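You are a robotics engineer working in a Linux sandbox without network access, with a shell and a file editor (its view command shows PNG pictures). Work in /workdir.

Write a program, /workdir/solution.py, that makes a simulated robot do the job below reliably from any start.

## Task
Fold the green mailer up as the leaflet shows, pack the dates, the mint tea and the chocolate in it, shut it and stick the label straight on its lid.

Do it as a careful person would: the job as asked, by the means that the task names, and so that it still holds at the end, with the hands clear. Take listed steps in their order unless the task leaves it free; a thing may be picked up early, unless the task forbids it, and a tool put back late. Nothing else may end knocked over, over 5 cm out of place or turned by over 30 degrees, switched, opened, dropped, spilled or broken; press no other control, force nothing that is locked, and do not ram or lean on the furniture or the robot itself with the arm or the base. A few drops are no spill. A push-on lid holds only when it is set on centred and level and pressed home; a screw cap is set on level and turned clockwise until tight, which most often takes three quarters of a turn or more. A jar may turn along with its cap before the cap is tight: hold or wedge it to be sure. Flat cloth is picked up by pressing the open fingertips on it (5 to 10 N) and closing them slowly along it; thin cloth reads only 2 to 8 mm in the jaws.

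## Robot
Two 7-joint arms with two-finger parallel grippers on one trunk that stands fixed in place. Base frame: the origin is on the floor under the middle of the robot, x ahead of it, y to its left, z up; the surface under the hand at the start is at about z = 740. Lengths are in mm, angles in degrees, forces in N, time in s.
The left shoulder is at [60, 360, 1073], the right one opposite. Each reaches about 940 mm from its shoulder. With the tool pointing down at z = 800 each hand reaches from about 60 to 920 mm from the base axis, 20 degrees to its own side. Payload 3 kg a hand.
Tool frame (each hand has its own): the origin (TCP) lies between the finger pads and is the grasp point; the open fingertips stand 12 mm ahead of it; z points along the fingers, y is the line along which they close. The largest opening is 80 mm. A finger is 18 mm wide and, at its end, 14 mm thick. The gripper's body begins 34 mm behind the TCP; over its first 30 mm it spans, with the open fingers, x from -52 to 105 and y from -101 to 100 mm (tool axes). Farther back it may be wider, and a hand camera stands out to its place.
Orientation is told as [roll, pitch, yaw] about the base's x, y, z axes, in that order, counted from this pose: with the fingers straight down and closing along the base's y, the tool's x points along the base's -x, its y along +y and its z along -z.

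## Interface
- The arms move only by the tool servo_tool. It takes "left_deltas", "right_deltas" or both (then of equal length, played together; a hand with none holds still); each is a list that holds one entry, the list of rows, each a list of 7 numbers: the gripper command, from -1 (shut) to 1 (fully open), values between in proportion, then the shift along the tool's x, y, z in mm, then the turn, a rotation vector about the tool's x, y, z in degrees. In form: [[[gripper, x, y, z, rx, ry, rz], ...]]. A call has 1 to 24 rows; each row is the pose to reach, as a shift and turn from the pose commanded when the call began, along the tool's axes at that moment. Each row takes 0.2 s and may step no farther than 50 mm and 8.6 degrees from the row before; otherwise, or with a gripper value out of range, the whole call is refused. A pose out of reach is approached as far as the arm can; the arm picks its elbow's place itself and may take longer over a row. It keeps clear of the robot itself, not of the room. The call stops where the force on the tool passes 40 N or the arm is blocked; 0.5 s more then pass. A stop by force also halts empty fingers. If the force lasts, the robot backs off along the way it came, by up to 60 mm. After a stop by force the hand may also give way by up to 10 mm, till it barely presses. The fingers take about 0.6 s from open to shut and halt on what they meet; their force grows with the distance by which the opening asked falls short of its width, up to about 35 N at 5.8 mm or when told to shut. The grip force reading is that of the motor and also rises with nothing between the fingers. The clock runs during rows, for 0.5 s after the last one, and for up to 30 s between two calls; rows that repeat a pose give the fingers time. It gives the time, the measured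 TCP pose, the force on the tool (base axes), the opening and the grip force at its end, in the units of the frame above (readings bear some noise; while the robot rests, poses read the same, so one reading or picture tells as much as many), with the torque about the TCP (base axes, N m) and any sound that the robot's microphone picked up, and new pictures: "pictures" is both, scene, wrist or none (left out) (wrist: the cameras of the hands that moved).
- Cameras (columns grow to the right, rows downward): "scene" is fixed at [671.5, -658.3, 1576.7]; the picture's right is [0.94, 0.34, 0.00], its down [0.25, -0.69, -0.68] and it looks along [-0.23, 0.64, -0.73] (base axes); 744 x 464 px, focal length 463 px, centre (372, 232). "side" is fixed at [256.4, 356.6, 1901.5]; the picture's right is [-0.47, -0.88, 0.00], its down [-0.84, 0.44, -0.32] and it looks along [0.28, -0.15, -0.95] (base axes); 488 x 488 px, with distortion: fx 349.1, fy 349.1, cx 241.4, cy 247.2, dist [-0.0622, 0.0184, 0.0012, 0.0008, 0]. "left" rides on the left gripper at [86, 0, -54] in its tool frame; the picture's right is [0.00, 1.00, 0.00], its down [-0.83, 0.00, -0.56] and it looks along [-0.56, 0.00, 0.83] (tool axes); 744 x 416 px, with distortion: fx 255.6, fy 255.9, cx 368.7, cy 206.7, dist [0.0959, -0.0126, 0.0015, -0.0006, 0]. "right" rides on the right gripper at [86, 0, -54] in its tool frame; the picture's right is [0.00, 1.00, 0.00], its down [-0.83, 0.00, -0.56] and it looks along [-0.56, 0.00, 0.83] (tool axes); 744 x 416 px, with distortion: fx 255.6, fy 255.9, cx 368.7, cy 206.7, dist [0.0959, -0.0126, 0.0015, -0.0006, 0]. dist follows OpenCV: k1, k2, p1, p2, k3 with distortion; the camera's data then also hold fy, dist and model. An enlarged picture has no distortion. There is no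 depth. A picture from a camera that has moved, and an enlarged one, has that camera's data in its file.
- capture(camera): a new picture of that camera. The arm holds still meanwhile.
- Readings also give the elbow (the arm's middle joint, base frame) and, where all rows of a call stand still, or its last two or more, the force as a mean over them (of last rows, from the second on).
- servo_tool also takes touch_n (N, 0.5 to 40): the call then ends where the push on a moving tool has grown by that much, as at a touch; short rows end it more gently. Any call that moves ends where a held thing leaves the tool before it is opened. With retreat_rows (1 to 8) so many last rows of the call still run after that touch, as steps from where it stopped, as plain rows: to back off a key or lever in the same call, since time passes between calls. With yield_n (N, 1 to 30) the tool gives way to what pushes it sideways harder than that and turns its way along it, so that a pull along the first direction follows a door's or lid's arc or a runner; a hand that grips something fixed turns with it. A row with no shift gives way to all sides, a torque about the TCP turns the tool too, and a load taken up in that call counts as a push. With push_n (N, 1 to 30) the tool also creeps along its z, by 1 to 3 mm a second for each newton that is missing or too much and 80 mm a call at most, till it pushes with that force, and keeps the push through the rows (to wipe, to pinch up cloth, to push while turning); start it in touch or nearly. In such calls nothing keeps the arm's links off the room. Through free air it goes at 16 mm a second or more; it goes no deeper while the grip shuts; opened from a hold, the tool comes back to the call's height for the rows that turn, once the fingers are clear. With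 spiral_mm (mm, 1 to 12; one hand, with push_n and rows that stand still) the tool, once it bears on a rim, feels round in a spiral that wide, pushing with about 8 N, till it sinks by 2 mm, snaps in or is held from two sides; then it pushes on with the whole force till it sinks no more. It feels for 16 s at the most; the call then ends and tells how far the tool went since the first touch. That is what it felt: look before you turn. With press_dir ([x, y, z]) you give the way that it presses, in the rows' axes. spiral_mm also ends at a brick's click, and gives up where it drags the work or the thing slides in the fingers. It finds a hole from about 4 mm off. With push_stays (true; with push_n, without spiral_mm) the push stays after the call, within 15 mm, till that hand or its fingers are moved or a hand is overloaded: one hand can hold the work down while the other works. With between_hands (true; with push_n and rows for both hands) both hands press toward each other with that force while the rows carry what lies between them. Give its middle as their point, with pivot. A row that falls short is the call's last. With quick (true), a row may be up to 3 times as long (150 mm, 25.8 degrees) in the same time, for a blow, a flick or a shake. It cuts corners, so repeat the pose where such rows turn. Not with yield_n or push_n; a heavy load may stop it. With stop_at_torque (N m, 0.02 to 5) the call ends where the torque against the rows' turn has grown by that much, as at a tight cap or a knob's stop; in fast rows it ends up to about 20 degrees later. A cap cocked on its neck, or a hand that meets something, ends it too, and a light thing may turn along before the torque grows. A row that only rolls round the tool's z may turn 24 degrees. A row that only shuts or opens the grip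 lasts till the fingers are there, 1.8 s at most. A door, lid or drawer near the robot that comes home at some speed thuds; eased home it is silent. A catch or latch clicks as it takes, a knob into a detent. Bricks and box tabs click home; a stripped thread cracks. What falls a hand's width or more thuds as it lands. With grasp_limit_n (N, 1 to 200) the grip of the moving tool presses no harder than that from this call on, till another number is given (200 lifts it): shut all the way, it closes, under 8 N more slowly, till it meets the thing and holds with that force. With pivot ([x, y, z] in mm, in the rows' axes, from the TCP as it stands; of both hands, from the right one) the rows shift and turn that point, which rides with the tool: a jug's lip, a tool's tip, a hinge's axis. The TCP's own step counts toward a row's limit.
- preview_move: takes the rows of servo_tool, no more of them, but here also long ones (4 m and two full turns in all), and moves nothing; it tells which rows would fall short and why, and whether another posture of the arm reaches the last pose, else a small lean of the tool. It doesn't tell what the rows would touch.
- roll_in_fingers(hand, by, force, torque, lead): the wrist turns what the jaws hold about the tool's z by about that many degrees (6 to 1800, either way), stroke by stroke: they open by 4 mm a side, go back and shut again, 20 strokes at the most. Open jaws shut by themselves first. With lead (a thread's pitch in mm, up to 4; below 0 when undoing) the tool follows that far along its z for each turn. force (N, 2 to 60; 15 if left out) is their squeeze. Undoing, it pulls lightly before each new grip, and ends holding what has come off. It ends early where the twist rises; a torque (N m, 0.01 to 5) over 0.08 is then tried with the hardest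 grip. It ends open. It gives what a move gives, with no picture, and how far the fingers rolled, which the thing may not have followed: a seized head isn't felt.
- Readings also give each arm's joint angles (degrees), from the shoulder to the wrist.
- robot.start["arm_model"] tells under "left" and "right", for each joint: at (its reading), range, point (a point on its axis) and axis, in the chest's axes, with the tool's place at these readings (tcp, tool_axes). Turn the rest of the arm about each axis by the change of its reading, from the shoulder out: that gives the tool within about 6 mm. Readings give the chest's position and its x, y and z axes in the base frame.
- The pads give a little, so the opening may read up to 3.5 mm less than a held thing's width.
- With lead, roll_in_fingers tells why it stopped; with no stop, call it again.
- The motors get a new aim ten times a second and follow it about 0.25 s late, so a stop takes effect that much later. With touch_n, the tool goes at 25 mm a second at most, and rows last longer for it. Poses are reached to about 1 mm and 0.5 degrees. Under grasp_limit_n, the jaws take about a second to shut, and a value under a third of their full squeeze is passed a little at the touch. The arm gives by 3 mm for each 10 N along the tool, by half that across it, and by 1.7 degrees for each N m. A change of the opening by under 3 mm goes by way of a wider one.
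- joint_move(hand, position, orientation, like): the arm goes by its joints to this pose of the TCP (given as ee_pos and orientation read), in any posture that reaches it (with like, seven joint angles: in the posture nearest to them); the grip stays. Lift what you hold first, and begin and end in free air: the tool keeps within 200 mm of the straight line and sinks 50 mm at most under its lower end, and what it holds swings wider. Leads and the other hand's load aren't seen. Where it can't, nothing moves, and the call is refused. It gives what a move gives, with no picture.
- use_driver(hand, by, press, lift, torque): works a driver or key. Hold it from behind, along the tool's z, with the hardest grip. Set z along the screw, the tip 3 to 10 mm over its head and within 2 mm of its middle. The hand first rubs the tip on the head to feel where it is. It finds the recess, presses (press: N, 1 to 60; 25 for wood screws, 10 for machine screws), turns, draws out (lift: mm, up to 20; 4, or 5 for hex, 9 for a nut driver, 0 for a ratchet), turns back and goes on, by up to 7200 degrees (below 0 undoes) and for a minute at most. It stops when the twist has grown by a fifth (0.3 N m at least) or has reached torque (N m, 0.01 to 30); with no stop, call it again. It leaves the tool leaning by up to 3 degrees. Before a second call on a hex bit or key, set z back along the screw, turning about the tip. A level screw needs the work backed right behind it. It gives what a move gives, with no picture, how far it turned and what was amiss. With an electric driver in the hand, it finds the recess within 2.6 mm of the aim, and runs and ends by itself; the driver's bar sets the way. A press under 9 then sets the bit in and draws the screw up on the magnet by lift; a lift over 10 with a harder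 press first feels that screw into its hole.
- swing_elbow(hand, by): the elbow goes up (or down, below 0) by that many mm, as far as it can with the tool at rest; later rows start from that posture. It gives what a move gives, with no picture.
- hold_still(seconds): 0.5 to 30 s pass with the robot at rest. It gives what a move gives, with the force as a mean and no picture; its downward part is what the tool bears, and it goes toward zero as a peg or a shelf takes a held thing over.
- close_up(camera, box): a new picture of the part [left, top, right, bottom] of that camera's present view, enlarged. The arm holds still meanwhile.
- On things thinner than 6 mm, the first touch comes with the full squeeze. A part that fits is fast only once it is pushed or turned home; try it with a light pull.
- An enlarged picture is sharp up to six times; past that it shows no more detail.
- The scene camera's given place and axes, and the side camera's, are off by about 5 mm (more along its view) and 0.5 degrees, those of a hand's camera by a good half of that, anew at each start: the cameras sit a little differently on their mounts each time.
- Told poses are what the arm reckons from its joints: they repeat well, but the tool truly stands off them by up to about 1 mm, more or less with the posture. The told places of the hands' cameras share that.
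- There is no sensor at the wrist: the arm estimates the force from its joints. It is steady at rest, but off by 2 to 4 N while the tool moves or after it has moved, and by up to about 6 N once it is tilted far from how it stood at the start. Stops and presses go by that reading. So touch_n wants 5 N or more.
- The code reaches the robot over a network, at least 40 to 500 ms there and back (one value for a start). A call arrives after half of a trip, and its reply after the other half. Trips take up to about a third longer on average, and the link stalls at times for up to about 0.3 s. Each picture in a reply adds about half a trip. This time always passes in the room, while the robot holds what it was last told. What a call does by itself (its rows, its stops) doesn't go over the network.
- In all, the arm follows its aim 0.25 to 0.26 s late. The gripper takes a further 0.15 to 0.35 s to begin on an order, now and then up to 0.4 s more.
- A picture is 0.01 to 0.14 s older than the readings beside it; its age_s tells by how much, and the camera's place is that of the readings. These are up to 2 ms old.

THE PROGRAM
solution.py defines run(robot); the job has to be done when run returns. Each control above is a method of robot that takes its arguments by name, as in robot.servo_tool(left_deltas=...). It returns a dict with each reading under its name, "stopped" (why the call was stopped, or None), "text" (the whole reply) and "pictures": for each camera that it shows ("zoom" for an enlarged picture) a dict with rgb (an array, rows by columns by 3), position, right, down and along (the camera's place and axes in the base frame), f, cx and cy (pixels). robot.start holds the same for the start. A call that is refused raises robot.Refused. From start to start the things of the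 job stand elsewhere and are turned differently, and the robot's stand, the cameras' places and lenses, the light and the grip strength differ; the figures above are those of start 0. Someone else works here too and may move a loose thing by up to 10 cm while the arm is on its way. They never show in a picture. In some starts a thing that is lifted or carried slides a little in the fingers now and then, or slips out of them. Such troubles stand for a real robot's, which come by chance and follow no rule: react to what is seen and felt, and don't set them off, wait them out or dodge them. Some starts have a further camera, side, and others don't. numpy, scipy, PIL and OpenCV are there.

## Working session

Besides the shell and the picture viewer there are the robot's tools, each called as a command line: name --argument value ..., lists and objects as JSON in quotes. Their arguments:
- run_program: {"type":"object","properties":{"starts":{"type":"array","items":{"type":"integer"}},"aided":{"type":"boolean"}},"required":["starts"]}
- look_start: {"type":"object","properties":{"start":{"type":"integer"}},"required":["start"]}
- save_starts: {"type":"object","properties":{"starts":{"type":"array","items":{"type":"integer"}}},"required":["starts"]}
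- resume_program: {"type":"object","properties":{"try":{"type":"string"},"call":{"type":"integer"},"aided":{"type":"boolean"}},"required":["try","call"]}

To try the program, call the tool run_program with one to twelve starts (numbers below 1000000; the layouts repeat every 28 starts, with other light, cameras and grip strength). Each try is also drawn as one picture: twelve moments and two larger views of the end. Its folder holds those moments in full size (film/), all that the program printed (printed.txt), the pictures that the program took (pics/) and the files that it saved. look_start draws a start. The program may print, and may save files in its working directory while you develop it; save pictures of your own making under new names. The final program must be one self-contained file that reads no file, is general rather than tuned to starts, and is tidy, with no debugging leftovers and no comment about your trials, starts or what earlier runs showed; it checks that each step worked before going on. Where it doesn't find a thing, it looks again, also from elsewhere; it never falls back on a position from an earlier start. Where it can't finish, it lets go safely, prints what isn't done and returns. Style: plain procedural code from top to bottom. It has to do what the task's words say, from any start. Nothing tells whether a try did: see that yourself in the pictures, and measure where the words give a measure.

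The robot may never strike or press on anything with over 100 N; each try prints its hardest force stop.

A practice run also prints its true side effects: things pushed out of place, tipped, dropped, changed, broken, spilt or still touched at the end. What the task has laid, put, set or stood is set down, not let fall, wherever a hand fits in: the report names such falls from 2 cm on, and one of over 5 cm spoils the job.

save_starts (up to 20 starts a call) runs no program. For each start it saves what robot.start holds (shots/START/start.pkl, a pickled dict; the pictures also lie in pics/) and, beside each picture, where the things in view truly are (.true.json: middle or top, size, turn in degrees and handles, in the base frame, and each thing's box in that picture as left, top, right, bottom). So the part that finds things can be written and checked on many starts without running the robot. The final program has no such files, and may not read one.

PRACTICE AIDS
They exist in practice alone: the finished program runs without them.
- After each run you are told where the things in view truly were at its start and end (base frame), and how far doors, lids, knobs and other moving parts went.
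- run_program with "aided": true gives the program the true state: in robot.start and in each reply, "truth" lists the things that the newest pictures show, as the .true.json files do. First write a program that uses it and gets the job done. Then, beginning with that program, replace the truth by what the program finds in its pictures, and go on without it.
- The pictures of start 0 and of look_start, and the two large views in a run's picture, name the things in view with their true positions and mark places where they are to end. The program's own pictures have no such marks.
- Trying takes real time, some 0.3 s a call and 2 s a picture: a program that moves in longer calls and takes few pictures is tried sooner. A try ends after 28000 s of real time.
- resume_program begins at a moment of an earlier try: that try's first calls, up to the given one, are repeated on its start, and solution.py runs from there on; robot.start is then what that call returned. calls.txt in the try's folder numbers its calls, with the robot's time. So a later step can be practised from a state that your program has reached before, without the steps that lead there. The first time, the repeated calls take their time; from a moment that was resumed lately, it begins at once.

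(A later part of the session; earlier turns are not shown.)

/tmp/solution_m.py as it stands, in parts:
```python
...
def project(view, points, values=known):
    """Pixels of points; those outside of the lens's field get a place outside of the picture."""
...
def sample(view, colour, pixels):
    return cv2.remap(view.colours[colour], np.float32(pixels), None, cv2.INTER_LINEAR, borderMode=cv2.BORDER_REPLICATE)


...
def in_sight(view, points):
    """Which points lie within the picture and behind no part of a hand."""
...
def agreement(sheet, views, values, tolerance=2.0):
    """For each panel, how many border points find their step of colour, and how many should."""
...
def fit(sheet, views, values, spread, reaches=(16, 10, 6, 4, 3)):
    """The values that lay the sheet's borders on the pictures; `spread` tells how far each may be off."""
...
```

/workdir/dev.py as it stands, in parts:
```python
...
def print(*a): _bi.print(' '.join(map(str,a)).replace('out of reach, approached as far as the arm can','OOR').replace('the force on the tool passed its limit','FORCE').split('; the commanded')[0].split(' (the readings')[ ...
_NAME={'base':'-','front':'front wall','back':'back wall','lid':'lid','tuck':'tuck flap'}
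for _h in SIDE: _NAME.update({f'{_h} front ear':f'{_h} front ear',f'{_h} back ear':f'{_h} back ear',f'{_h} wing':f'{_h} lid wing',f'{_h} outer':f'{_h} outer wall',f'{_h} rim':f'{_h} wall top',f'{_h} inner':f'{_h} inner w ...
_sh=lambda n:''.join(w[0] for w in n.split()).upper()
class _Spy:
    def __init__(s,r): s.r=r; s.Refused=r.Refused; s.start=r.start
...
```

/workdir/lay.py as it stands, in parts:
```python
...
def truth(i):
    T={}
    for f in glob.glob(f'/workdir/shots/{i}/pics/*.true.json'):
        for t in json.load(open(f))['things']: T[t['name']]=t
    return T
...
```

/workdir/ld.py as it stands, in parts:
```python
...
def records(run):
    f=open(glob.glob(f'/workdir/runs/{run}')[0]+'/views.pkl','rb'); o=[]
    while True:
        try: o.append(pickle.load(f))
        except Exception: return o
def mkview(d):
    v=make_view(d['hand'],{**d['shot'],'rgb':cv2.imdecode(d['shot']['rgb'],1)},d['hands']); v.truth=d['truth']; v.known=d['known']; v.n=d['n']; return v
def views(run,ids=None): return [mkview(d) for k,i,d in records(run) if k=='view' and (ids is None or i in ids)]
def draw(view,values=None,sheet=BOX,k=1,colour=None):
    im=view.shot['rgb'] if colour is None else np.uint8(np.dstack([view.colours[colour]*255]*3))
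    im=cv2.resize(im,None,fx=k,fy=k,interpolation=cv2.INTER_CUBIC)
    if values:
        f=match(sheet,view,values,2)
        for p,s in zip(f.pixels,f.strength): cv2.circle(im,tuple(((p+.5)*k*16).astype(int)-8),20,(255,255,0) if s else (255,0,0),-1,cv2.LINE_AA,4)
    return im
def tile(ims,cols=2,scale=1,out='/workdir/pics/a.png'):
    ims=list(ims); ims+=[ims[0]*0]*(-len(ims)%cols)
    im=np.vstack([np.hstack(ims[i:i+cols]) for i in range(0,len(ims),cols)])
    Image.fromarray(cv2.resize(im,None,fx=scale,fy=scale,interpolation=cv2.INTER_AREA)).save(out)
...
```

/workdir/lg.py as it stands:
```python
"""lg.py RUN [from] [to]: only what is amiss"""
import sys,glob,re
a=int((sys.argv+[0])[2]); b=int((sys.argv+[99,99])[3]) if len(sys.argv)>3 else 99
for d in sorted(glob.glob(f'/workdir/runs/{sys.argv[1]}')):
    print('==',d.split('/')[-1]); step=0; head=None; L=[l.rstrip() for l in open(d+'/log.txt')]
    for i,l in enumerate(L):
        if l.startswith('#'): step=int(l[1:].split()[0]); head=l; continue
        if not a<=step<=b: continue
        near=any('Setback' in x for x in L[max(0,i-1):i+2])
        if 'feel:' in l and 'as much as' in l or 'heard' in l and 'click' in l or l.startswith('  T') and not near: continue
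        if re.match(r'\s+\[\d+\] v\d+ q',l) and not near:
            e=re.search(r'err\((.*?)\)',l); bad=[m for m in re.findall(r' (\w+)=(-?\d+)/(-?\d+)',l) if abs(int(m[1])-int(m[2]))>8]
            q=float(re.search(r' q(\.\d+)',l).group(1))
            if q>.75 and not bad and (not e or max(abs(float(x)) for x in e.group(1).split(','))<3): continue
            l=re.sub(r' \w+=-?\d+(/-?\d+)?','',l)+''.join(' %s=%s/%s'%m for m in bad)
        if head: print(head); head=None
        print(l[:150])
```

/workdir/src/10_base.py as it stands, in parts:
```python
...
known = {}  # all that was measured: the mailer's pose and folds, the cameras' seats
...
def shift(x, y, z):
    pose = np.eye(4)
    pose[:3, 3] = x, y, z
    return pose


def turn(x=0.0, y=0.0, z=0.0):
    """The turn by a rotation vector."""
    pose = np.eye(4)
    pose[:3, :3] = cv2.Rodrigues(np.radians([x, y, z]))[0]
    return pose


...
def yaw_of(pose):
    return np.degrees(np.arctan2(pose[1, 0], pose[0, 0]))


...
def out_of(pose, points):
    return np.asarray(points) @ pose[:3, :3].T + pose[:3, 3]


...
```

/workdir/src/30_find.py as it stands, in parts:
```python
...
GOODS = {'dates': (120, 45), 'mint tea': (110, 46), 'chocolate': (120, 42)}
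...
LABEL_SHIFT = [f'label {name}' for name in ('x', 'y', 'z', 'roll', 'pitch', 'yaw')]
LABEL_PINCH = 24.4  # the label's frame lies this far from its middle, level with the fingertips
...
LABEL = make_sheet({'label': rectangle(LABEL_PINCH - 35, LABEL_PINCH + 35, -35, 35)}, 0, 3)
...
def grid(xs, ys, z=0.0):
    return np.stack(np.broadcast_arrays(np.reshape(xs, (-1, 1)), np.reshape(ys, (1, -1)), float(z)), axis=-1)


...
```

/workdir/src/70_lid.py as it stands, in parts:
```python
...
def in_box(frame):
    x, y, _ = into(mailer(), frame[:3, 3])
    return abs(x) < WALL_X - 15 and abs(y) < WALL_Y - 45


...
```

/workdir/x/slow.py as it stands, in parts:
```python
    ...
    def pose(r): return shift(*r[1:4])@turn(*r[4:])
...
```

```bash
cd /workdir && python3 lg.py '072_start21' | tail -22; python3 lg.py '072_start3'; python3 lg.py '072_start6';  python3 lg.py '072_start7'; python3 lg.py '072_start9'; cat ld.py; cat dev.py | head -120
```

```text
  dates v7 err [3.0, -5.0, -0.2, 0.0]
  mint tea v7 err [3.0, -3.0, -0.2, 0.0]
  chocolate v7 err [3.0, 0.0, -0.2, 0.0]
#9 [203] t=446 folding the right ears
  [207] v62 q.95(220) (461,28,-2) err(4.2,-2.5,-1.0)
  [211] v64 q.79(143 F) (467,27,-4) err(7.0,-2.0,-2.0)
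#20 [413] t=913 shutting the lid
  ![432] ['shut_lid:1330'] stopped in row 6 (left hand): the held thing left the tool
#21 [445] t=991 sticking the label on
  [447] v122 q.87(270) (470,30,0) err(0.7,-0.9,0.1)
Setback in sticking the label on: the label is not where it should be
  [459] v125 q.86(234) (470,30,0) err(0.7,-0.9,0.1)
  [461] v127 q.85(225) (470,30,0) err(0.6,-0.9,0.1)
Setback in sticking the label on: the label is not where it should be
  [473] v130 q.89(265) (470,30,0) err(1.2,-1.4,0.0)
  [475] v132 q.89(263) (470,30,0) err(1.3,-1.5,0.0)
Setback in sticking the label on: the label is not where it should be
  [487] v135 q.88(254) (470,30,0) err(0.9,-1.3,0.0)
  [489] v137 q.88(257) (470,30,0) err(0.9,-1.3,0.0)
Setback in sticking the label on: the label is not where it should be
Not done: sticking the label on; pressing the labe
END t= 1085.3
== 072_start3
#0 [0] t=0 finding the things
  dates v7 err [-1.0, 5.0, -0.1, 1.0]
  mint tea v7 err [1.0, 3.0, -0.1, -1.0]
  chocolate v7 err [4.0, 2.0, -0.1, -1.0]
#6 [143] t=302 folding the left ears
  [164] v55 q.78(61 LFE) (492,-18,-3) err(-0.4,-1.2,0.3) LFE=27/13
#20 [429] t=913 shutting the lid
  ![450] ['shut_lid:1330'] stopped in row 6 (left hand): the held thing left the tool
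  ![451] ['shut_lid:1330'] stopped in row 4 (left hand): the held thing left the tool
#21 [464] t=993 sticking the label on
  label v129 [-0.4, -0.4, 0.3, 0.0, -0.0, -0.3] ('err', [-0.6, 0.1, 0.2], np.float64(-0.3))
  label v130 [-0.0, -0.2, 1.3, 0.0, -0.0, 0.0] ('err', [-0.7, -0.0, 1.4], np.float64(-0.3))
  label v131 [4.3, 0.8, 0.2, -2.0, -2.5, -3.8] ('err', [0.5, 0.1, -0.0], np.float64(-5.5))
#22 [488] t=1052 pressing the label down
  label v135 [-2.7, -4.9, -1.4, 1.0, -3.6, 0.4] ('err', [-0.2, -2.4, 1.4], np.float64(-0.1))
The label lies 0.4 degrees off square.
The mailer is folded, packed, shut and labelled.
END t= 1085.4
== 072_start6
#0 [0] t=0 finding the things
  dates v7 err [1.0, 7.0, -0.1, 1.0]
  mint tea v7 err [1.0, 6.0, -0.1, 1.0]
#6 [111] t=233 folding the left ears
  [127] v43 q.72(132 LFE RFE)>.72(132 LFE RFE) (421,-27,-10) err(-0.1,1.9,0.3)
  ![130] ['fold_ears:989'] stopped in row 14 (left hand): the held thing left the tool
#9 [190] t=398 folding the right ears
  [194] v58 q.93(245) (419,-26,-8) err(3.4,-0.8,-0.3)
  ![212] ['fold_ears:989'] stopped in row 15 (right hand): the held thing left the tool
#15 [323] t=685 opening the lid wide
  [332] v91 q.91(217) (391,-2,8) err(1.3,0.1,-0.1) LW=104/93
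#17 [352] t=752 packing the mint tea
  [364] v100 q.85(166) (395,-1,7) err(3.1,0.7,-0.2)
#18 [371] t=790 packing the chocolate
  [383] v105 q.83(153) (397,-1,6) err(3.5,0.9,0.5)
#21 [429] t=918 sticking the label on
  label v119 [-0.7, 1.3, 0.1, -0.0, -0.0, 0.3] ('err', [-0.3, 1.2, -0.0], np.float64(0.3))
  label v120 [-0.1, -1.6, 2.1, 0.0, -0.0, -0.3] ('err', [-0.2, -0.5, 2.1], np.float64(-0.0))
  label v121 [7.5, 2.0, 0.2, -2.3, -2.1, -3.8] ('err', [-0.7, -1.2, 0.4], np.float64(-5.4))
#22 [454] t=976 pressing the label down
  [456] v123 q.82(138) (387,1,10) err(-0.3,0.7,-0.2) L=81/93
  label v125 [-1.8, -0.8, -1.0, -2.1, -2.9, -0.3] ('err', [-0.4, 2.7, 1.6], np.float64(0.5))
  [473] v127 q.86(148) (387,0,10) err(-0.4,0.2,-0.2) L=84/93
The label lies 0.3 degrees off square.
The mailer is folded, packed, shut and labelled.
END t= 1009.0
== 072_start7
#6 [110] t=234 folding the left ears
  [113] v39 q.87(293) (460,37,-1) err(4.4,-0.4,-0.1)
#8 [176] t=379 changing hands
  [184] v54 q.97(309) (463,38,-1) err(1.4,-1.6,0.4) LI=90/106
#9 [185] t=392 folding the right ears
  [189] v56 q.98(205) (462,39,-1) err(0.4,-1.1,0.5) LI=90/106
  [193] v58 q.81(137 L LO) (471,40,-3) err(9.7,-0.8,-2.9) LI=90/106
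  [201] v60 q.99(241) (452,110,-7) err(0.7,-0.9,-0.4) LI=90/105
  [211] v62 q.94(111) (453,111,-7) err(0.1,-0.0,0.1) LI=90/78
  [218] v64 q.96(167) (453,111,-7) err(0.2,-0.3,-0.1) LI=90/78
#10 [219] t=462 rolling the right wall in
  [234] v66 q.96(223) (453,110,-7) err(0.4,0.4,0.6) LI=90/78
  [250] v69 q.97(185) (455,110,-7) err(1.1,0.3,0.6) LI=90/78
#12 [261] t=562 changing hands
  [269] v73 q.80(213 LO) (467,115,-12) err(1.4,0.8,0.5) LO=90/51 LI=90/62
#13 [270] t=574 folding the tuck flap
  [274] v75 q.72(116 LO)>.72(116 LO) (472,117,-13) err(5.8,2.7,0.2) LO=90/51 LI=90/62
  [278] v77 q.77(120 B LO) (472,118,-13) err(0.7,4.0,0.4) LO=90/51 LI=90/62
  [286] v79 q.80(121 LO) (451,57,0) err(1.1,1.0,0.0) LO=90/51 LI=90/62
  [292] v81 q.77(174 B LO) (452,55,-0) err(2.2,-1.4,-0.4) LI=90/62
#14 [309] t=648 folding the left wing
  [318] v87 q.79(188 B LO) (453,56,-1) err(2.0,-1.5,0.2) LI=90/64
#15 [319] t=679 opening the lid wide
  [328] v89 q.74(154 B LO)>.74(154 B LO) (453,55,-1) err(1.9,-0.6,0.4) L=-29 LI=90/52
Setback in opening the lid wide: the lid stands at -29 degrees
  T L=-53 LFE=88 LW=77 LR=40 LI=52
  [336] v91 q.78(236 LO)>.78(235 LO) (452,56,-1) err(1.7,0.7,0.2) LW=98/77 LO=90/44 LI=90/52
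  [339] v93 q.74(171 B LO)>.74(171 B LO) (452,54,-1) err(2.1,-0.8,0.3) LW=97/77 LI=90/52
  [346] v95 q.74(153 B LO)>.74(153 B LO) (452,54,-1) err(1.0,-0.5,0.3) LI=90/52
  [355] v97 q.74(155 B LO)>.74(155 B LO) (452,55,-1) err(1.5,-1.0,0.4) L=-30 LI=90/51
Setback in opening the lid wide: the lid stands at -30 degrees
  T LW=96 RR=89 RI=91
  [363] v99 q.80(260 LO)>.80(260 LO) (452,56,-1) err(1.5,0.5,0.4) LO=90/51 LI=90/52
  [366] v101 q.76(193 B LO) (452,54,-1) err(1.9,-0.9,0.5) LI=90/52
  [373] v103 q.74(158 B LO)>.74(158 B LO) (452,54,-1) err(1.9,-0.5,0.4) LI=90/52
  [382] v105 q.74(158 B LO)>.74(158 B LO) (452,55,-0) err(1.9,-1.2,0.5) L=-31 LI=90/51
Setback in opening the lid wide: the lid stands at -31 degrees
  T LO=51
  [390] v107 q.79(253 LO)>.79(253 LO) (451,55,-1) err(1.8,0.0,0.4) LO=90/51 LI=90/52
  [393] v109 q.77(200 B LO) (451,54,-1) err(2.1,-1.4,0.5) LI=90/52
  [399] v111 q.75(160 B LO)>.74(158 B LO) (451,54,-1) err(1.1,-1.2,0.4) LI=90/52
  [408] v113 q.78(207 B LO) (452,54,-1) err(1.7,-1.2,0.4) LI=90/53
#16 [409] t=861 packing the dates
  [422] v117 q.61(54 B LO)>.15(-155 B F L RW) (452,54,-0) err(1.6,-1.2,0.6) LI=90/55
#17 [429] t=902 packing the mint tea
  [442] v122 q.62(56 B LO)>.62(56 B LO) (452,54,-0) err(2.2,-0.9,0.7) LI=90/55
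#18 [449] t=946 packing the chocolate
  [462] v127 q.61(51 B LO)>.21(-117 B F LW LO) (453,55,-0) err(2.7,-1.5,0.7) LI=90/55
#19 [469] t=989 changing hands
  [476] v130 q.83(328 LO) (451,55,-1) err(1.0,0.6,0.4) LO=90/51 LI=90/55
#20 [477] t=1004 shutting the lid
  [480] v132 q.79(237 B LO) (451,53,-0) err(1.3,-1.0,0.5) LI=90/55
  [487] v134 q.78(201 B LO) (451,53,-1) err(1.4,-0.8,0.4) LI=90/55
  [494] v136 q.90(204 LO) (440,57,4) err(-0.1,-1.2,0.4) LI=90/71
  ![496] ['shut_lid:1328'] stopped in row 10 (left hand): FORCE at 52 N
Setback in shutting the lid: stopped in row 10 (left hand): FORCE at 52 N
  T L=10 T=105 LW=91 LR=40 LI=79
  [505] v138 q.66(128 T LO)>.74(167 T LO)>.70(179 T LO) (428,63,11) err(0.4,1.8,0.4) LO=90/53 LI=90/75
  [508] v140 q.70(129 LO)>.70(129 LO) (429,60,11) err(1.2,-0.8,0.1) T=53/64
  [514] v142 q.69(100 T LO)>.69(100 T LO) (429,60,11) err(1.0,-0.8,-0.1)
  [521] v144 q.90(210 LO) (421,60,14) err(-0.6,-0.8,0.4) LI=90/68
  ![523] ['shut_lid:1328'] stopped in row 9 (left hand): FORCE at 52 N
Setback in shutting the lid: stopped in row 9 (left hand): FORCE at 52 N
  T B=91 L=14 LI=76
  [532] v146 q.75(210 LO)>.77(243 LO)>.76(237 LO) (412,63,20) err(1.8,0.2,0.4) LO=90/58 LI=90/73
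  [536] v148 q.81(217 LW LO) (430,35,20) err(-1.2,8.6,-0.1) tilt1 T=66/113 LO=90/59
  [539] v150 q.63(110 L LW LO RW)>.78(240 LO) (443,14,20) err(0.9,3.9,0.0) tilt3 T=66/115 LO=90/59
  [542] v152 q.80(254 LO) (454,7,18) err(2.0,1.8,0.4) tilt2 T=66/115 LFE=90/86 LO=90/59
Setback in shutting the lid: the mailer does not stay put
  T B=85 L=20 T=115 LBE=90 LW=96 LO=59 LR=25 LI=92
  [551] v154 q.82(273 LO)>.83(276 LO) (456,10,16) err(0.5,1.7,0.4) LO=90/58 LI=90/73
  [555] v156 q.62(105 B LO RW RO)>.76(227 LO) (470,-16,16) err(2.8,2.0,-0.0) tilt4 T=66/115 LO=90/56 LI=90/73
  [558] v158 q.77(240 LO) (481,-18,12) err(2.1,4.5,-0.1) tilt5 T=66/115 LO=90/57 LI=90/77
  [561] v160 q.69(169 LW LO RO)>.69(170 LW LO RO) (483,-20,12) err(4.4,3.0,-0.1) tilt9 F=98/88 T=66/115 LO=90/58
  ![562] ['shut_lid:1322', 'hold_side_wall:852', 'hold_front_wall:839', 'slide:808', 'pinch_front_wall:792'] stopped in row 3 (left hand): FORCE at 57
Setback in shutting the lid: stopped in row 3 (left hand): FORCE at 57 N
  T B=82 LR=30 LI=86
Not done: shutting the lid; sticking the label on;
END t= 1178.0
== 072_start9
#1 [13] t=22 raising the front wall
  ![24] ['raise_front_wall:906', 'lift_by_edge:880'] stopped in row 12 (right hand): FORCE at 40 N
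Setback in raising the front wall: stopped in row 12 (right hand): FORCE at 40 N
  [33] v13 q.99(443) (441,-91,19) err(-0.7,-0.2,0.3)
  ![44] ['raise_front_wall:906', 'lift_by_edge:880'] stopped in row 14 (right hand): FORCE at 40 N
Setback in raising the front wall: stopped in row 14 (right hand): FORCE at 40 N
  [53] v19 q.99(448) (445,-90,19) err(-0.8,-0.1,-0.2)
#20 [432] t=1010 shutting the lid
  ![451] ['shut_lid:1330'] stopped in row 5 (left hand): the held thing left the tool
#21 [464] t=1093 sticking the label on
  label v129 [-0.3, 0.8, 0.1, 0.0, -0.0, 0.5] ('err', [-1.3, 1.9, -0.1], np.float64(0.5))
  label v130 [0.1, -2.0, 0.8, -0.0, 0.0, -0.1] ('err', [-1.1, -0.2, 0.7], np.float64(0.4))
  label v131 [5.2, 6.1, 0.3, -1.9, -2.1, -4.2] ('err', [0.5, 3.1, 2.2], np.float64(-5.5))
#22 [490] t=1160 pressing the label down
  label v135 [-0.3, -5.6, -2.6, -0.1, -5.5, -0.6] ('err', [-1.5, 0.2, 1.0], np.float64(-0.5))
The label lies 0.6 degrees off square.
The mailer is folded, packed, shut and labelled.
END t= 1196.8
import pickle,glob,time,sys,json
for f in sorted(glob.glob('/workdir/src/*.py')): exec(compile(open(f).read(),f,'exec'))
from PIL import Image
def records(run):
    f=open(glob.glob(f'/workdir/runs/{run}')[0]+'/views.pkl','rb'); o=[]
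    while True:
        try: o.append(pickle.load(f))
        except Exception: return o
def mkview(d):
    v=make_view(d['hand'],{**d['shot'],'rgb':cv2.imdecode(d['shot']['rgb'],1)},d['hands']); v.truth=d['truth']; v.known=d['known']; v.n=d['n']; return v
def views(run,ids=None): return [mkview(d) for k,i,d in records(run) if k=='view' and (ids is None or i in ids)]
def draw(view,values=None,sheet=BOX,k=1,colour=None):
    im=view.shot['rgb'] if colour is None else np.uint8(np.dstack([view.colours[colour]*255]*3))
    im=cv2.resize(im,None,fx=k,fy=k,interpolation=cv2.INTER_CUBIC)
    if values:
        f=match(sheet,view,values,2)
        for p,s in zip(f.pixels,f.strength): cv2.circle(im,tuple(((p+.5)*k*16).astype(int)-8),20,(255,255,0) if s else (255,0,0),-1,cv2.LINE_AA,4)
    return im
def tile(ims,cols=2,scale=1,out='/workdir/pics/a.png'):
    ims=list(ims); ims+=[ims[0]*0]*(-len(ims)%cols)
    im=np.vstack([np.hstack(ims[i:i+cols]) for i in range(0,len(ims),cols)])
    Image.fromarray(cv2.resize(im,None,fx=scale,fy=scale,interpolation=cv2.INTER_AREA)).save(out)
NAME={'front':'front wall','back':'back wall','lid':'lid','tuck':'tuck flap'}
for _h in SIDE: NAME.update({f'{_h} front ear':f'{_h} front ear',f'{_h} back ear':f'{_h} back ear',f'{_h} wing':f'{_h} lid wing',f'{_h} outer':f'{_h} outer wall',f'{_h} rim':f'{_h} wall top',f'{_h} inner':f'{_h} inner wall'})
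def true_values(values,T):
    v=dict(values); m=T.get('green mailer')
    if m: v.update(x=m['centre'][0],y=m['centre'][1],yaw=wrap(m['yaw']+90))
    v.update({n:T['green mailer '+k]['now'] for n,k in NAME.items() if 'green mailer '+k in T}); return v
def crop(view,values,size=(620,400),colour=None):
    """overlay, cropped round the mailer"""
    p=project(view,placed(panel_poses(values),BOX.owner,BOX.points),values); p=p[in_picture(view,p)]; lo,hi=p.min(0)-12,p.max(0)+12
    k=min(size/(hi-lo)); c=(lo+hi)/2; M=np.array([[k,0,size[0]/2-k*c[0]],[0,k,size[1]/2-k*c[1]]])
    im=cv2.warpAffine(view.shot['rgb'] if colour is None else np.uint8(np.dstack([view.colours[colour]*255]*3)),M,size,flags=cv2.INTER_CUBIC); f=match(BOX,view,values,3)
    for q,s in zip(f.pixels@M[:,:2]+M[:,2],f.strength): cv2.circle(im,tuple((q*16).astype(int)),24,(255,255,0) if s else (255,0,0),-1,cv2.LINE_AA,4)
    return im

# ======== DEV WRAPPER ========
import pickle as _pk, json as _js, time as _tm, builtins as _bi, traceback as _tb, base64 as _b64, zlib as _zl
_D=SimpleNamespace(n=0,T={},seen=set(),L=open('log.txt','w',buffering=1),V=open('views.pkl','wb'),TR=open('trace.jsonl','w',buffering=1),k=0,step=0,views=[],fresh={},nv=0)
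def print(*a): _bi.print(' '.join(map(str,a)).replace('out of reach, approached as far as the arm can','OOR').replace('the force on the tool passed its limit','FORCE').split('; the commanded')[0].split(' (the readings')[0][:230 if 'Not done' not in a[0] else 50],file=_D.L)
_NAME={'base':'-','front':'front wall','back':'back wall','lid':'lid','tuck':'tuck flap'}
for _h in SIDE: _NAME.update({f'{_h} front ear':f'{_h} front ear',f'{_h} back ear':f'{_h} back ear',f'{_h} wing':f'{_h} lid wing',f'{_h} outer':f'{_h} outer wall',f'{_h} rim':f'{_h} wall top',f'{_h} inner':f'{_h} inner wall'})
_sh=lambda n:''.join(w[0] for w in n.split()).upper()
class _Spy:
    def __init__(s,r): s.r=r; s.Refused=r.Refused; s.start=r.start
    def __getattr__(s,name):
        def call(**kw):
            r=getattr(s.r,name)(**kw); _D.n+=1
            t=r.get('truth') or []; t=t['things'] if isinstance(t,dict) else t
            if name in('capture','close_up'): _D.fresh.update({x['name']:x for x in t})
            else: _D.fresh={x['name']:x for x in t}
            _D.T.update(_D.fresh)
            if 'left_ee_pos' in r and name!='capture':
                w=[f'{f.name}:{f.lineno}' for f in _tb.extract_stack() if 'solution' in f.filename and f.name not in('go','move','call','run','perform','settle','<module>')]
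                _bi.print(_js.dumps(dict(n=_D.n,step=_D.step,where=w,known={k:round(float(known[k]),1) for k in('x','y','z','yaw')},**{k:v for k,v in r.items() if k not in('pictures','arm_model','text','n')}),default=lambda a:np.asarray(a).tolist()),file=_D.TR)
                if r.get('stopped') or 'out of reach' in r['text']: print(f'  ![{_D.n}]',w,str(r.get('stopped') or [l for l in r['text'].split('\n') if 'reach' in l])[:200])
                if r.get('heard'): print(f'  heard[{_D.n}]',w[-1:],r['heard'])
            return r
        return call
_picture=picture
def picture(hand):
    v=_picture(hand); v.id=_D.nv; _D.nv+=1
    s={**v.shot,'rgb':cv2.imencode('.png',np.asarray(v.shot['rgb']))[1]}
    _pk.dump(('view',v.id,dict(hand=hand,shot=s,hands=v.hands,truth=dict(_D.fresh),n=_D.n,step=_D.step,known=dict(known))),_D.V); _D.V.flush(); return v
def _cmp(tag,names=()):
    T=_D.fresh; m=T.get('green mailer'); s=f'  [{_D.n}] v{_D.nv-1} {tag} ({known["x"]:.0f},{known["y"]:.0f},{known["yaw"]:.0f})'
    if m: s+=f' err({known["x"]-m["centre"][0]:.1f},{known["y"]-m["centre"][1]:.1f},{wrap(known["yaw"]-m["yaw"]-90):.1f})'+(f' tilt{m["tilt"]}' if m['tilt'] else '')
    for n,k in _NAME.items():
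        t=T.get('green mailer '+k)
        if n in names or (t and abs(t['now']-known[n])>4 and 'rim' not in n): s+=f' {_sh(n)}={known[n]:.0f}'+(f'/{t["now"]:.0f}' if t else '')
    print(s)
_measure=measure
def measure(views,values,doubts):
    r=_measure(views,values,doubts); _D.q.append(f'{min(r.quality,.99):.2f}'[1:]+'('+str(int(r.merit))+''.join(' '+_sh(n) for n in r.misfits[:4])+')'); return r
_look=look
def look(doubts=None,*a,**k):
    before=dict(known); _D.q=[]
    try: _look(doubts,*a,**k)
    finally:
        _pk.dump(('look',_D.nv-1,dict(before=before,after=dict(known),doubts=doubts,kw=k,latched=list(rig.latched),truth=dict(_D.fresh),step=_D.step)),_D.V); _D.V.flush()
        _cmp('q'+'>'.join(map(str,_D.q)),doubts or ())
_fit_label=fit_label
def fit_label(views,frame,spread):
    _pk.dump(('label',_D.nv-1,dict(ids=[v.id for v in views],frame=frame,spread=spread,known=dict(known))),_D.V)
    r=_fit_label(views,frame,spread); t=_D.fresh.get('label')
    print(f'  label v{_D.nv-1}',np.round(r[0],1).tolist(),t and ('err',np.round(out_of(r[1],(LABEL_PINCH,0,0))-t['centre'],1).tolist(),round(yaw_of(r[1])-t['yaw']-90,1))); return r
_find_good=find_good
def find_good(views,name,*a):
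    r=_find_good(views,name,*a); t=_D.fresh.get(name) or _D.T.get(name)
    if r is None: print(f'  {name} v{_D.nv-1} NONE',t and t['centre'])
    elif t:
        e=np.r_[r[:3,3]+[0,0,8]-t['centre'],wrap(yaw_of(r)-t['yaw'],0,180)]
        if abs(e).max()>2.5: print(f'  {name} v{_D.nv-1} err',e.round(1).tolist())
    return r
_perform=perform
def perform(what,tries,step,*a):
    _pk.dump(dict(n=_D.n,step=_D.step,known=known,room=vars(room),rig={k:v for k,v in vars(rig).items() if k not in('robot','reply')}),open(f'state{_D.step}.pkl','wb'))
    print(f'#{_D.step} [{_D.n}] t={rig.reply["clock"]:.0f} {what}')
    r=_perform(what,min(tries,_TRIES),step,*a); _D.step+=1; _truth(); return r
_D.last={}; _D.sc=[]
def _truth():
    if not _D.T: return
    rig.robot.capture(camera='scene'); o=[]; _D.sc.append(_D.n); _js.dump(_D.sc,open('scenes.json','w'))
    for n,k in _NAME.items():
        t=_D.T.get('green mailer '+k)
        if t and abs(t['now']-_D.last.get(n,0))>2.5: _D.last[n]=t['now']; o.append(f'{_sh(n)}={t["now"]:.0f}')
    if o: print('  T',*o)
_clear=clear_away
def clear_away(): _truth(); _clear()
_run=run; _PATCH=lambda:None
def run(robot):
    if _STATE and robot.start['clock']>5:
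        s=_pk.loads(_zl.decompress(_b64.b64decode(_STATE))); known.update(s['known']); vars(room).update(s['room']); vars(rig).update(s['rig']); _D.n=s['n']; _D.step=s['step']; _PATCH()
        rig.robot,rig.reply=_Spy(robot),robot.start
        for st in STEPS[_D.step:_STOP]:
            if not perform(*st): print('GAVE UP'); break
    else:
        STEPS[:]=STEPS[:_STOP]; _run(_Spy(robot))
    print('END t=',rig.reply['clock'])
```

```bash
cd /workdir && cat > x/a.py <<'E'
exec(open('/workdir/ld.py').read())
vs=views('072_start0',[118,119])
ims=[]
for v in vs: ims+=[draw(v),draw(v,colour='chocolate')]
v2=views('072_start21',[123])
ims+=[draw(v2[0]),draw(v2[0],colour='white')]
tile(ims,2,0.9)
E
python3 x/a.py
```

```text
(no output)
```

View /workdir/pics/a.png

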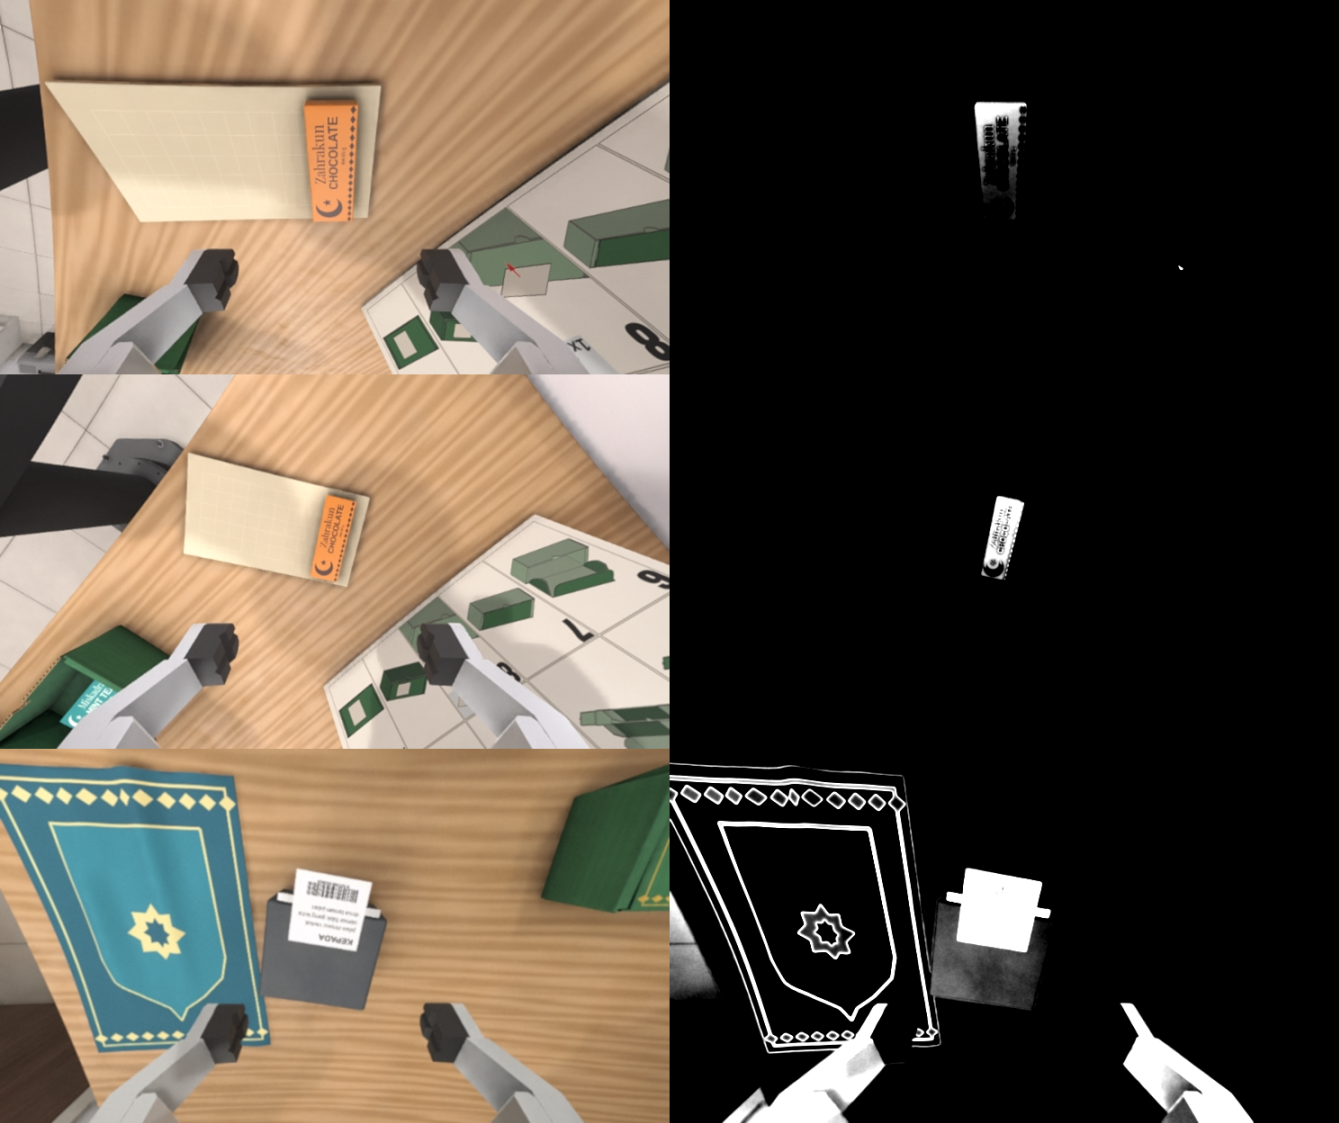

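```bash
cd /workdir && cat > x/a.py <<'E'
exec(open('/workdir/ld.py').read())
R=records('072_start21')
V={i:d for k,i,d in R if k=='view'}
for k,i,d in R:
    if k=='label':
        vs=[mkview(V[j]) for j in d['ids']]; known.update(d['known'])
        t=vs[0].truth.get('label')
        print(i,d['ids'],out_of(d['frame'],(LABEL_PINCH,0,0)).round(1),round(yaw_of(d['frame']),1),t and (t['centre'],t['yaw']))
        values = {**known, 'label': d['frame'], **dict.fromkeys(LABEL_SHIFT, 0.0)}
        print(agreement(LABEL,vs,values,3))
        values = fit(LABEL, vs, values, dict(zip(LABEL_SHIFT, d['spread'])), (24, 16, 10, 6, 4, 3))
        print(agreement(LABEL,vs,values,3),[round(values[n],1) for n in LABEL_SHIFT])
        v=vs[0]; rgb=v.shot['rgb']; print(np.percentile(rgb.max(axis=2),90), rgb[180,380],rgb[250,360])
        tile([draw(v,values,LABEL,2),draw(v,values,LABEL,2,'white')],1,.7)
        break
E
python3 x/a.py
```

```text
123 [123] [ 518.5 -329.8  814.8] -10.0 ([519.0, -329.0, 815.0], -100.0)
(array([75.]), array([92.]))
(array([44.]), array([92.])) [np.float64(-0.5), np.float64(-1.4), np.float64(0.0), np.float64(-0.0), np.float64(-0.0), np.float64(-0.9)]
204.0 [212 209 206] [ 97  98 100]
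```

View /workdir/pics/a.png

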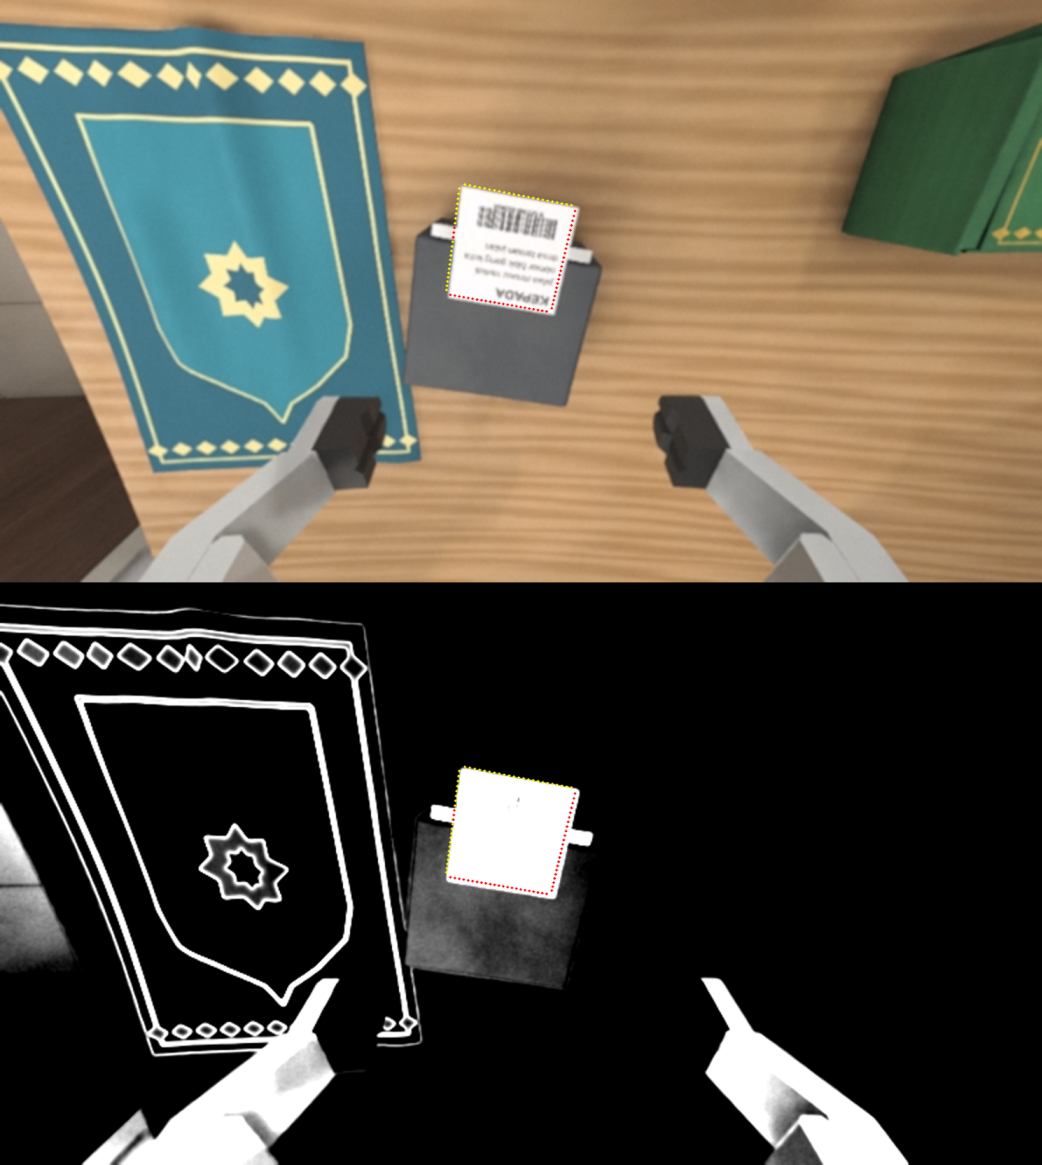

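```bash
cd /workdir && ls runs | tr '\n' ' ' | sed 's/_start/:/g' | fold -w 200 | tail -4; cat > x/col.py <<'E'
exec(open('/workdir/ld.py').read())
import os
out=[]
for run in sorted(glob.glob('/workdir/runs/0[67]*')):
    run=os.path.basename(run)
    if not os.path.exists(f'/workdir/runs/{run}/views.pkl'): continue
    R=records(run); K=None
    for k,i,d in R:
        if k=='view' and d['step']>0: K=d['known']; break
    if K is None: continue
    known.update(K)
    for k,i,d in R:
        if k!='view' or d['hand']!='left' or not (i<4 and d['step']==0 or d['step']>=16 and run[:3]>='070' and d['step']<=18): continue
        v=mkview(d)
        rgb = cv2.GaussianBlur(np.asarray(v.shot['rgb'], np.float32), (0, 0), 0.6) + 6
        v.colours['r'],v.colours['b']=np.log(rgb[..., 0] / rgb[..., 1]), np.log(rgb[..., 2] / rgb[..., 1])
        w=v.colours['wood']>0; wood=np.c_[v.colours['r'][w],v.colours['b'][w]][::50]
        for n,(L,W) in GOODS.items():
            t=v.truth.get(n)
            if not t: continue
            P=out_of(shift(*t['centre'])@turn(z=t['yaw']),grid(np.linspace(-L/2+5,L/2-5,30),np.linspace(-W/2+4,W/2-4,12),8))
            ok=in_sight(v,P)
            if ok.mean()<.9: continue
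            p=project(v,P); out.append(dict(run=run,i=i,name=n,z=t['centre'][2],box=in_box(shift(*t['centre'])) if d['step']==0 else np.hypot(t['centre'][0]-d['known']['x'],t['centre'][1]-d['known']['y'])<60,dist=np.linalg.norm(v.pose[:3,3]-t['centre']),c=np.c_[sample(v,'r',p)[ok],sample(v,'b',p)[ok]],m=sample(v,n,p)[ok].mean(),wood=wood))
pickle.dump(out,open('/workdir/x/col.pkl','wb'))
for n in GOODS:
    o=sorted([d for d in out if d['name']==n and not d['box'] and d['z']<760],key=lambda d:d['m']); print(n,len(o),np.percentile([d['m'] for d in o],[0,5,25,50]).round(2))
    seen=set()
    for d in o:
        if d['run'] in seen or len(seen)>5: continue
        seen.add(d['run']); print('  ',d['run'],d['i'],int(d['dist']),round(d['m'],2),'r',np.percentile(d['c'][:,0],[10,50,90]).round(2),'b',np.percentile(d['c'][:,1],[10,50,90]).round(2),'wood r',np.percentile(d['wood'][:,0],[50,95]).round(2),'b',np.percentile(d['wood'][:,1],[50,5]).round(2))
W=np.array([np.r_[np.percentile(d['wood'][:,0],[50,90]),np.percentile(d['wood'][:,1],[50,10])] for d in out if len(d['wood'])>500]); print(np.percentile(W,[0,5,50,95,100],axis=0).round(2))
E
time python3 x/col.py
```

```text
003:2 004:2 005:25 006:4 007:4 008:4 009:4 010:4 011:4 012:4 013:4 014:4 015:4 016:4 017:4 018:4 019:12 019:4 020:4 021:25 022:25 023:25 024:25 025:5 026:5 027:5 028:5 029:5 030:5 031:5 032:5 033:5 03
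4:5 035:5 036:5 037:5 038:5 039:5 040:5 041:5 042:5 043:5 044:5 045:5 046:5 047:5 048:5 049:5 050:5 051:5 052:5 053:5 054:5 055:5 056:5 057:5 058:5 059:5 060:0 060:1 060:2 060:21 060:24 060:3 060:4 06
0:5 060:6 060:7 060:8 060:9 061:0 061:2 061:24 061:5 062:2 062:21 062:24 062:5 063:2 063:24 063:5 064:24 065:2 066:2 066:24 066:5 067:2 067:24 067:5 068:5 069:5 070:12 070:2 070:20 070:24 070:7 070:8 
071:12 072:0 072:1 072:12 072:14 072:18 072:21 072:3 072:6 072:7 072:9 dates 86 [0.6  0.63 0.69 0.73]
   072_start0 109 158 0.6 r [0.13 0.19 0.21] b [-0.14  0.09  0.21] wood r [0.23 0.5 ] b [-0.28 -0.69]
   072_start21 96 218 0.62 r [0.17 0.28 0.37] b [-0.2   0.09  0.39] wood r [0.21 0.27] b [-0.31 -0.37]
   072_start9 102 220 0.63 r [0.07 0.18 0.24] b [-0.13  0.2   0.34] wood r [0.16 0.42] b [-0.26 -0.54]
   062_start21 0 474 0.65 r [0.17 0.25 0.35] b [-0.13  0.06  0.33] wood r [0.21 0.24] b [-0.32 -0.36]
   072_start3 102 218 0.66 r [0.13 0.3  0.34] b [-0.2   0.28  0.43] wood r [0.19 0.4 ] b [-0.28 -0.5 ]
   072_start18 85 160 0.66 r [0.13 0.29 0.35] b [-0.3   0.24  0.41] wood r [0.2  0.46] b [-0.32 -0.7 ]
mint tea 112 [0.69 0.73 0.79 0.85]
   072_start6 92 236 0.69 r [-0.53 -0.41 -0.07] b [-0.06 -0.02 -0.  ] wood r [0.24 0.33] b [-0.29 -0.36]
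   072_start0 114 159 0.7 r [-0.42 -0.28 -0.1 ] b [-0.04 -0.01  0.  ] wood r [0.24 0.46] b [-0.28 -0.51]
   072_start14 98 157 0.71 r [-0.69 -0.58 -0.04] b [-0.11 -0.05 -0.04] wood r [0.24 0.46] b [-0.33 -0.55]
   072_start1 90 233 0.72 r [-0.71 -0.58 -0.09] b [-0.06 -0.01  0.01] wood r [0.23 0.29] b [-0.29 -0.35]
   072_start21 102 157 0.75 r [-0.76 -0.5  -0.09] b [-0.09 -0.06 -0.03] wood r [0.21 0.46] b [-0.32 -0.53]
   072_start3 108 159 0.77 r [-0.78 -0.64 -0.1 ] b [-0.06 -0.    0.01] wood r [0.19 0.35] b [-0.28 -0.38]
chocolate 148 [0.08 0.13 0.72 0.92]
   072_start0 120 159 0.08 r [0.33 0.39 0.42] b [-0.42 -0.36 -0.23] wood r [0.24 0.36] b [-0.28 -0.33]
   072_start6 92 280 0.51 r [0.38 0.41 0.45] b [-0.56 -0.5  -0.39] wood r [0.24 0.33] b [-0.29 -0.36]
   072_start7 114 276 0.54 r [0.26 0.44 0.5 ] b [-0.7  -0.55 -0.29] wood r [0.2  0.39] b [-0.29 -0.47]
   072_start3 102 278 0.56 r [0.37 0.41 0.44] b [-0.61 -0.52 -0.37] wood r [0.19 0.4 ] b [-0.28 -0.5 ]
   072_start9 112 219 0.66 r [0.38 0.41 0.43] b [-0.63 -0.54 -0.44] wood r [0.17 0.21] b [-0.26 -0.31]
   067_start24 2 443 0.83 r [0.43 0.46 0.47] b [-0.64 -0.55 -0.45] wood r [0.17 0.21] b [-0.22 -0.26]
[[ 0.15  0.17 -0.34 -0.62]
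 [ 0.17  0.19 -0.33 -0.51]
 [ 0.21  0.25 -0.28 -0.32]
 [ 0.24  0.4  -0.22 -0.25]
 [ 0.25  0.48 -0.21 -0.24]]
real	0m12.520s
user	0m10.796s
sys	0m0.918s
```

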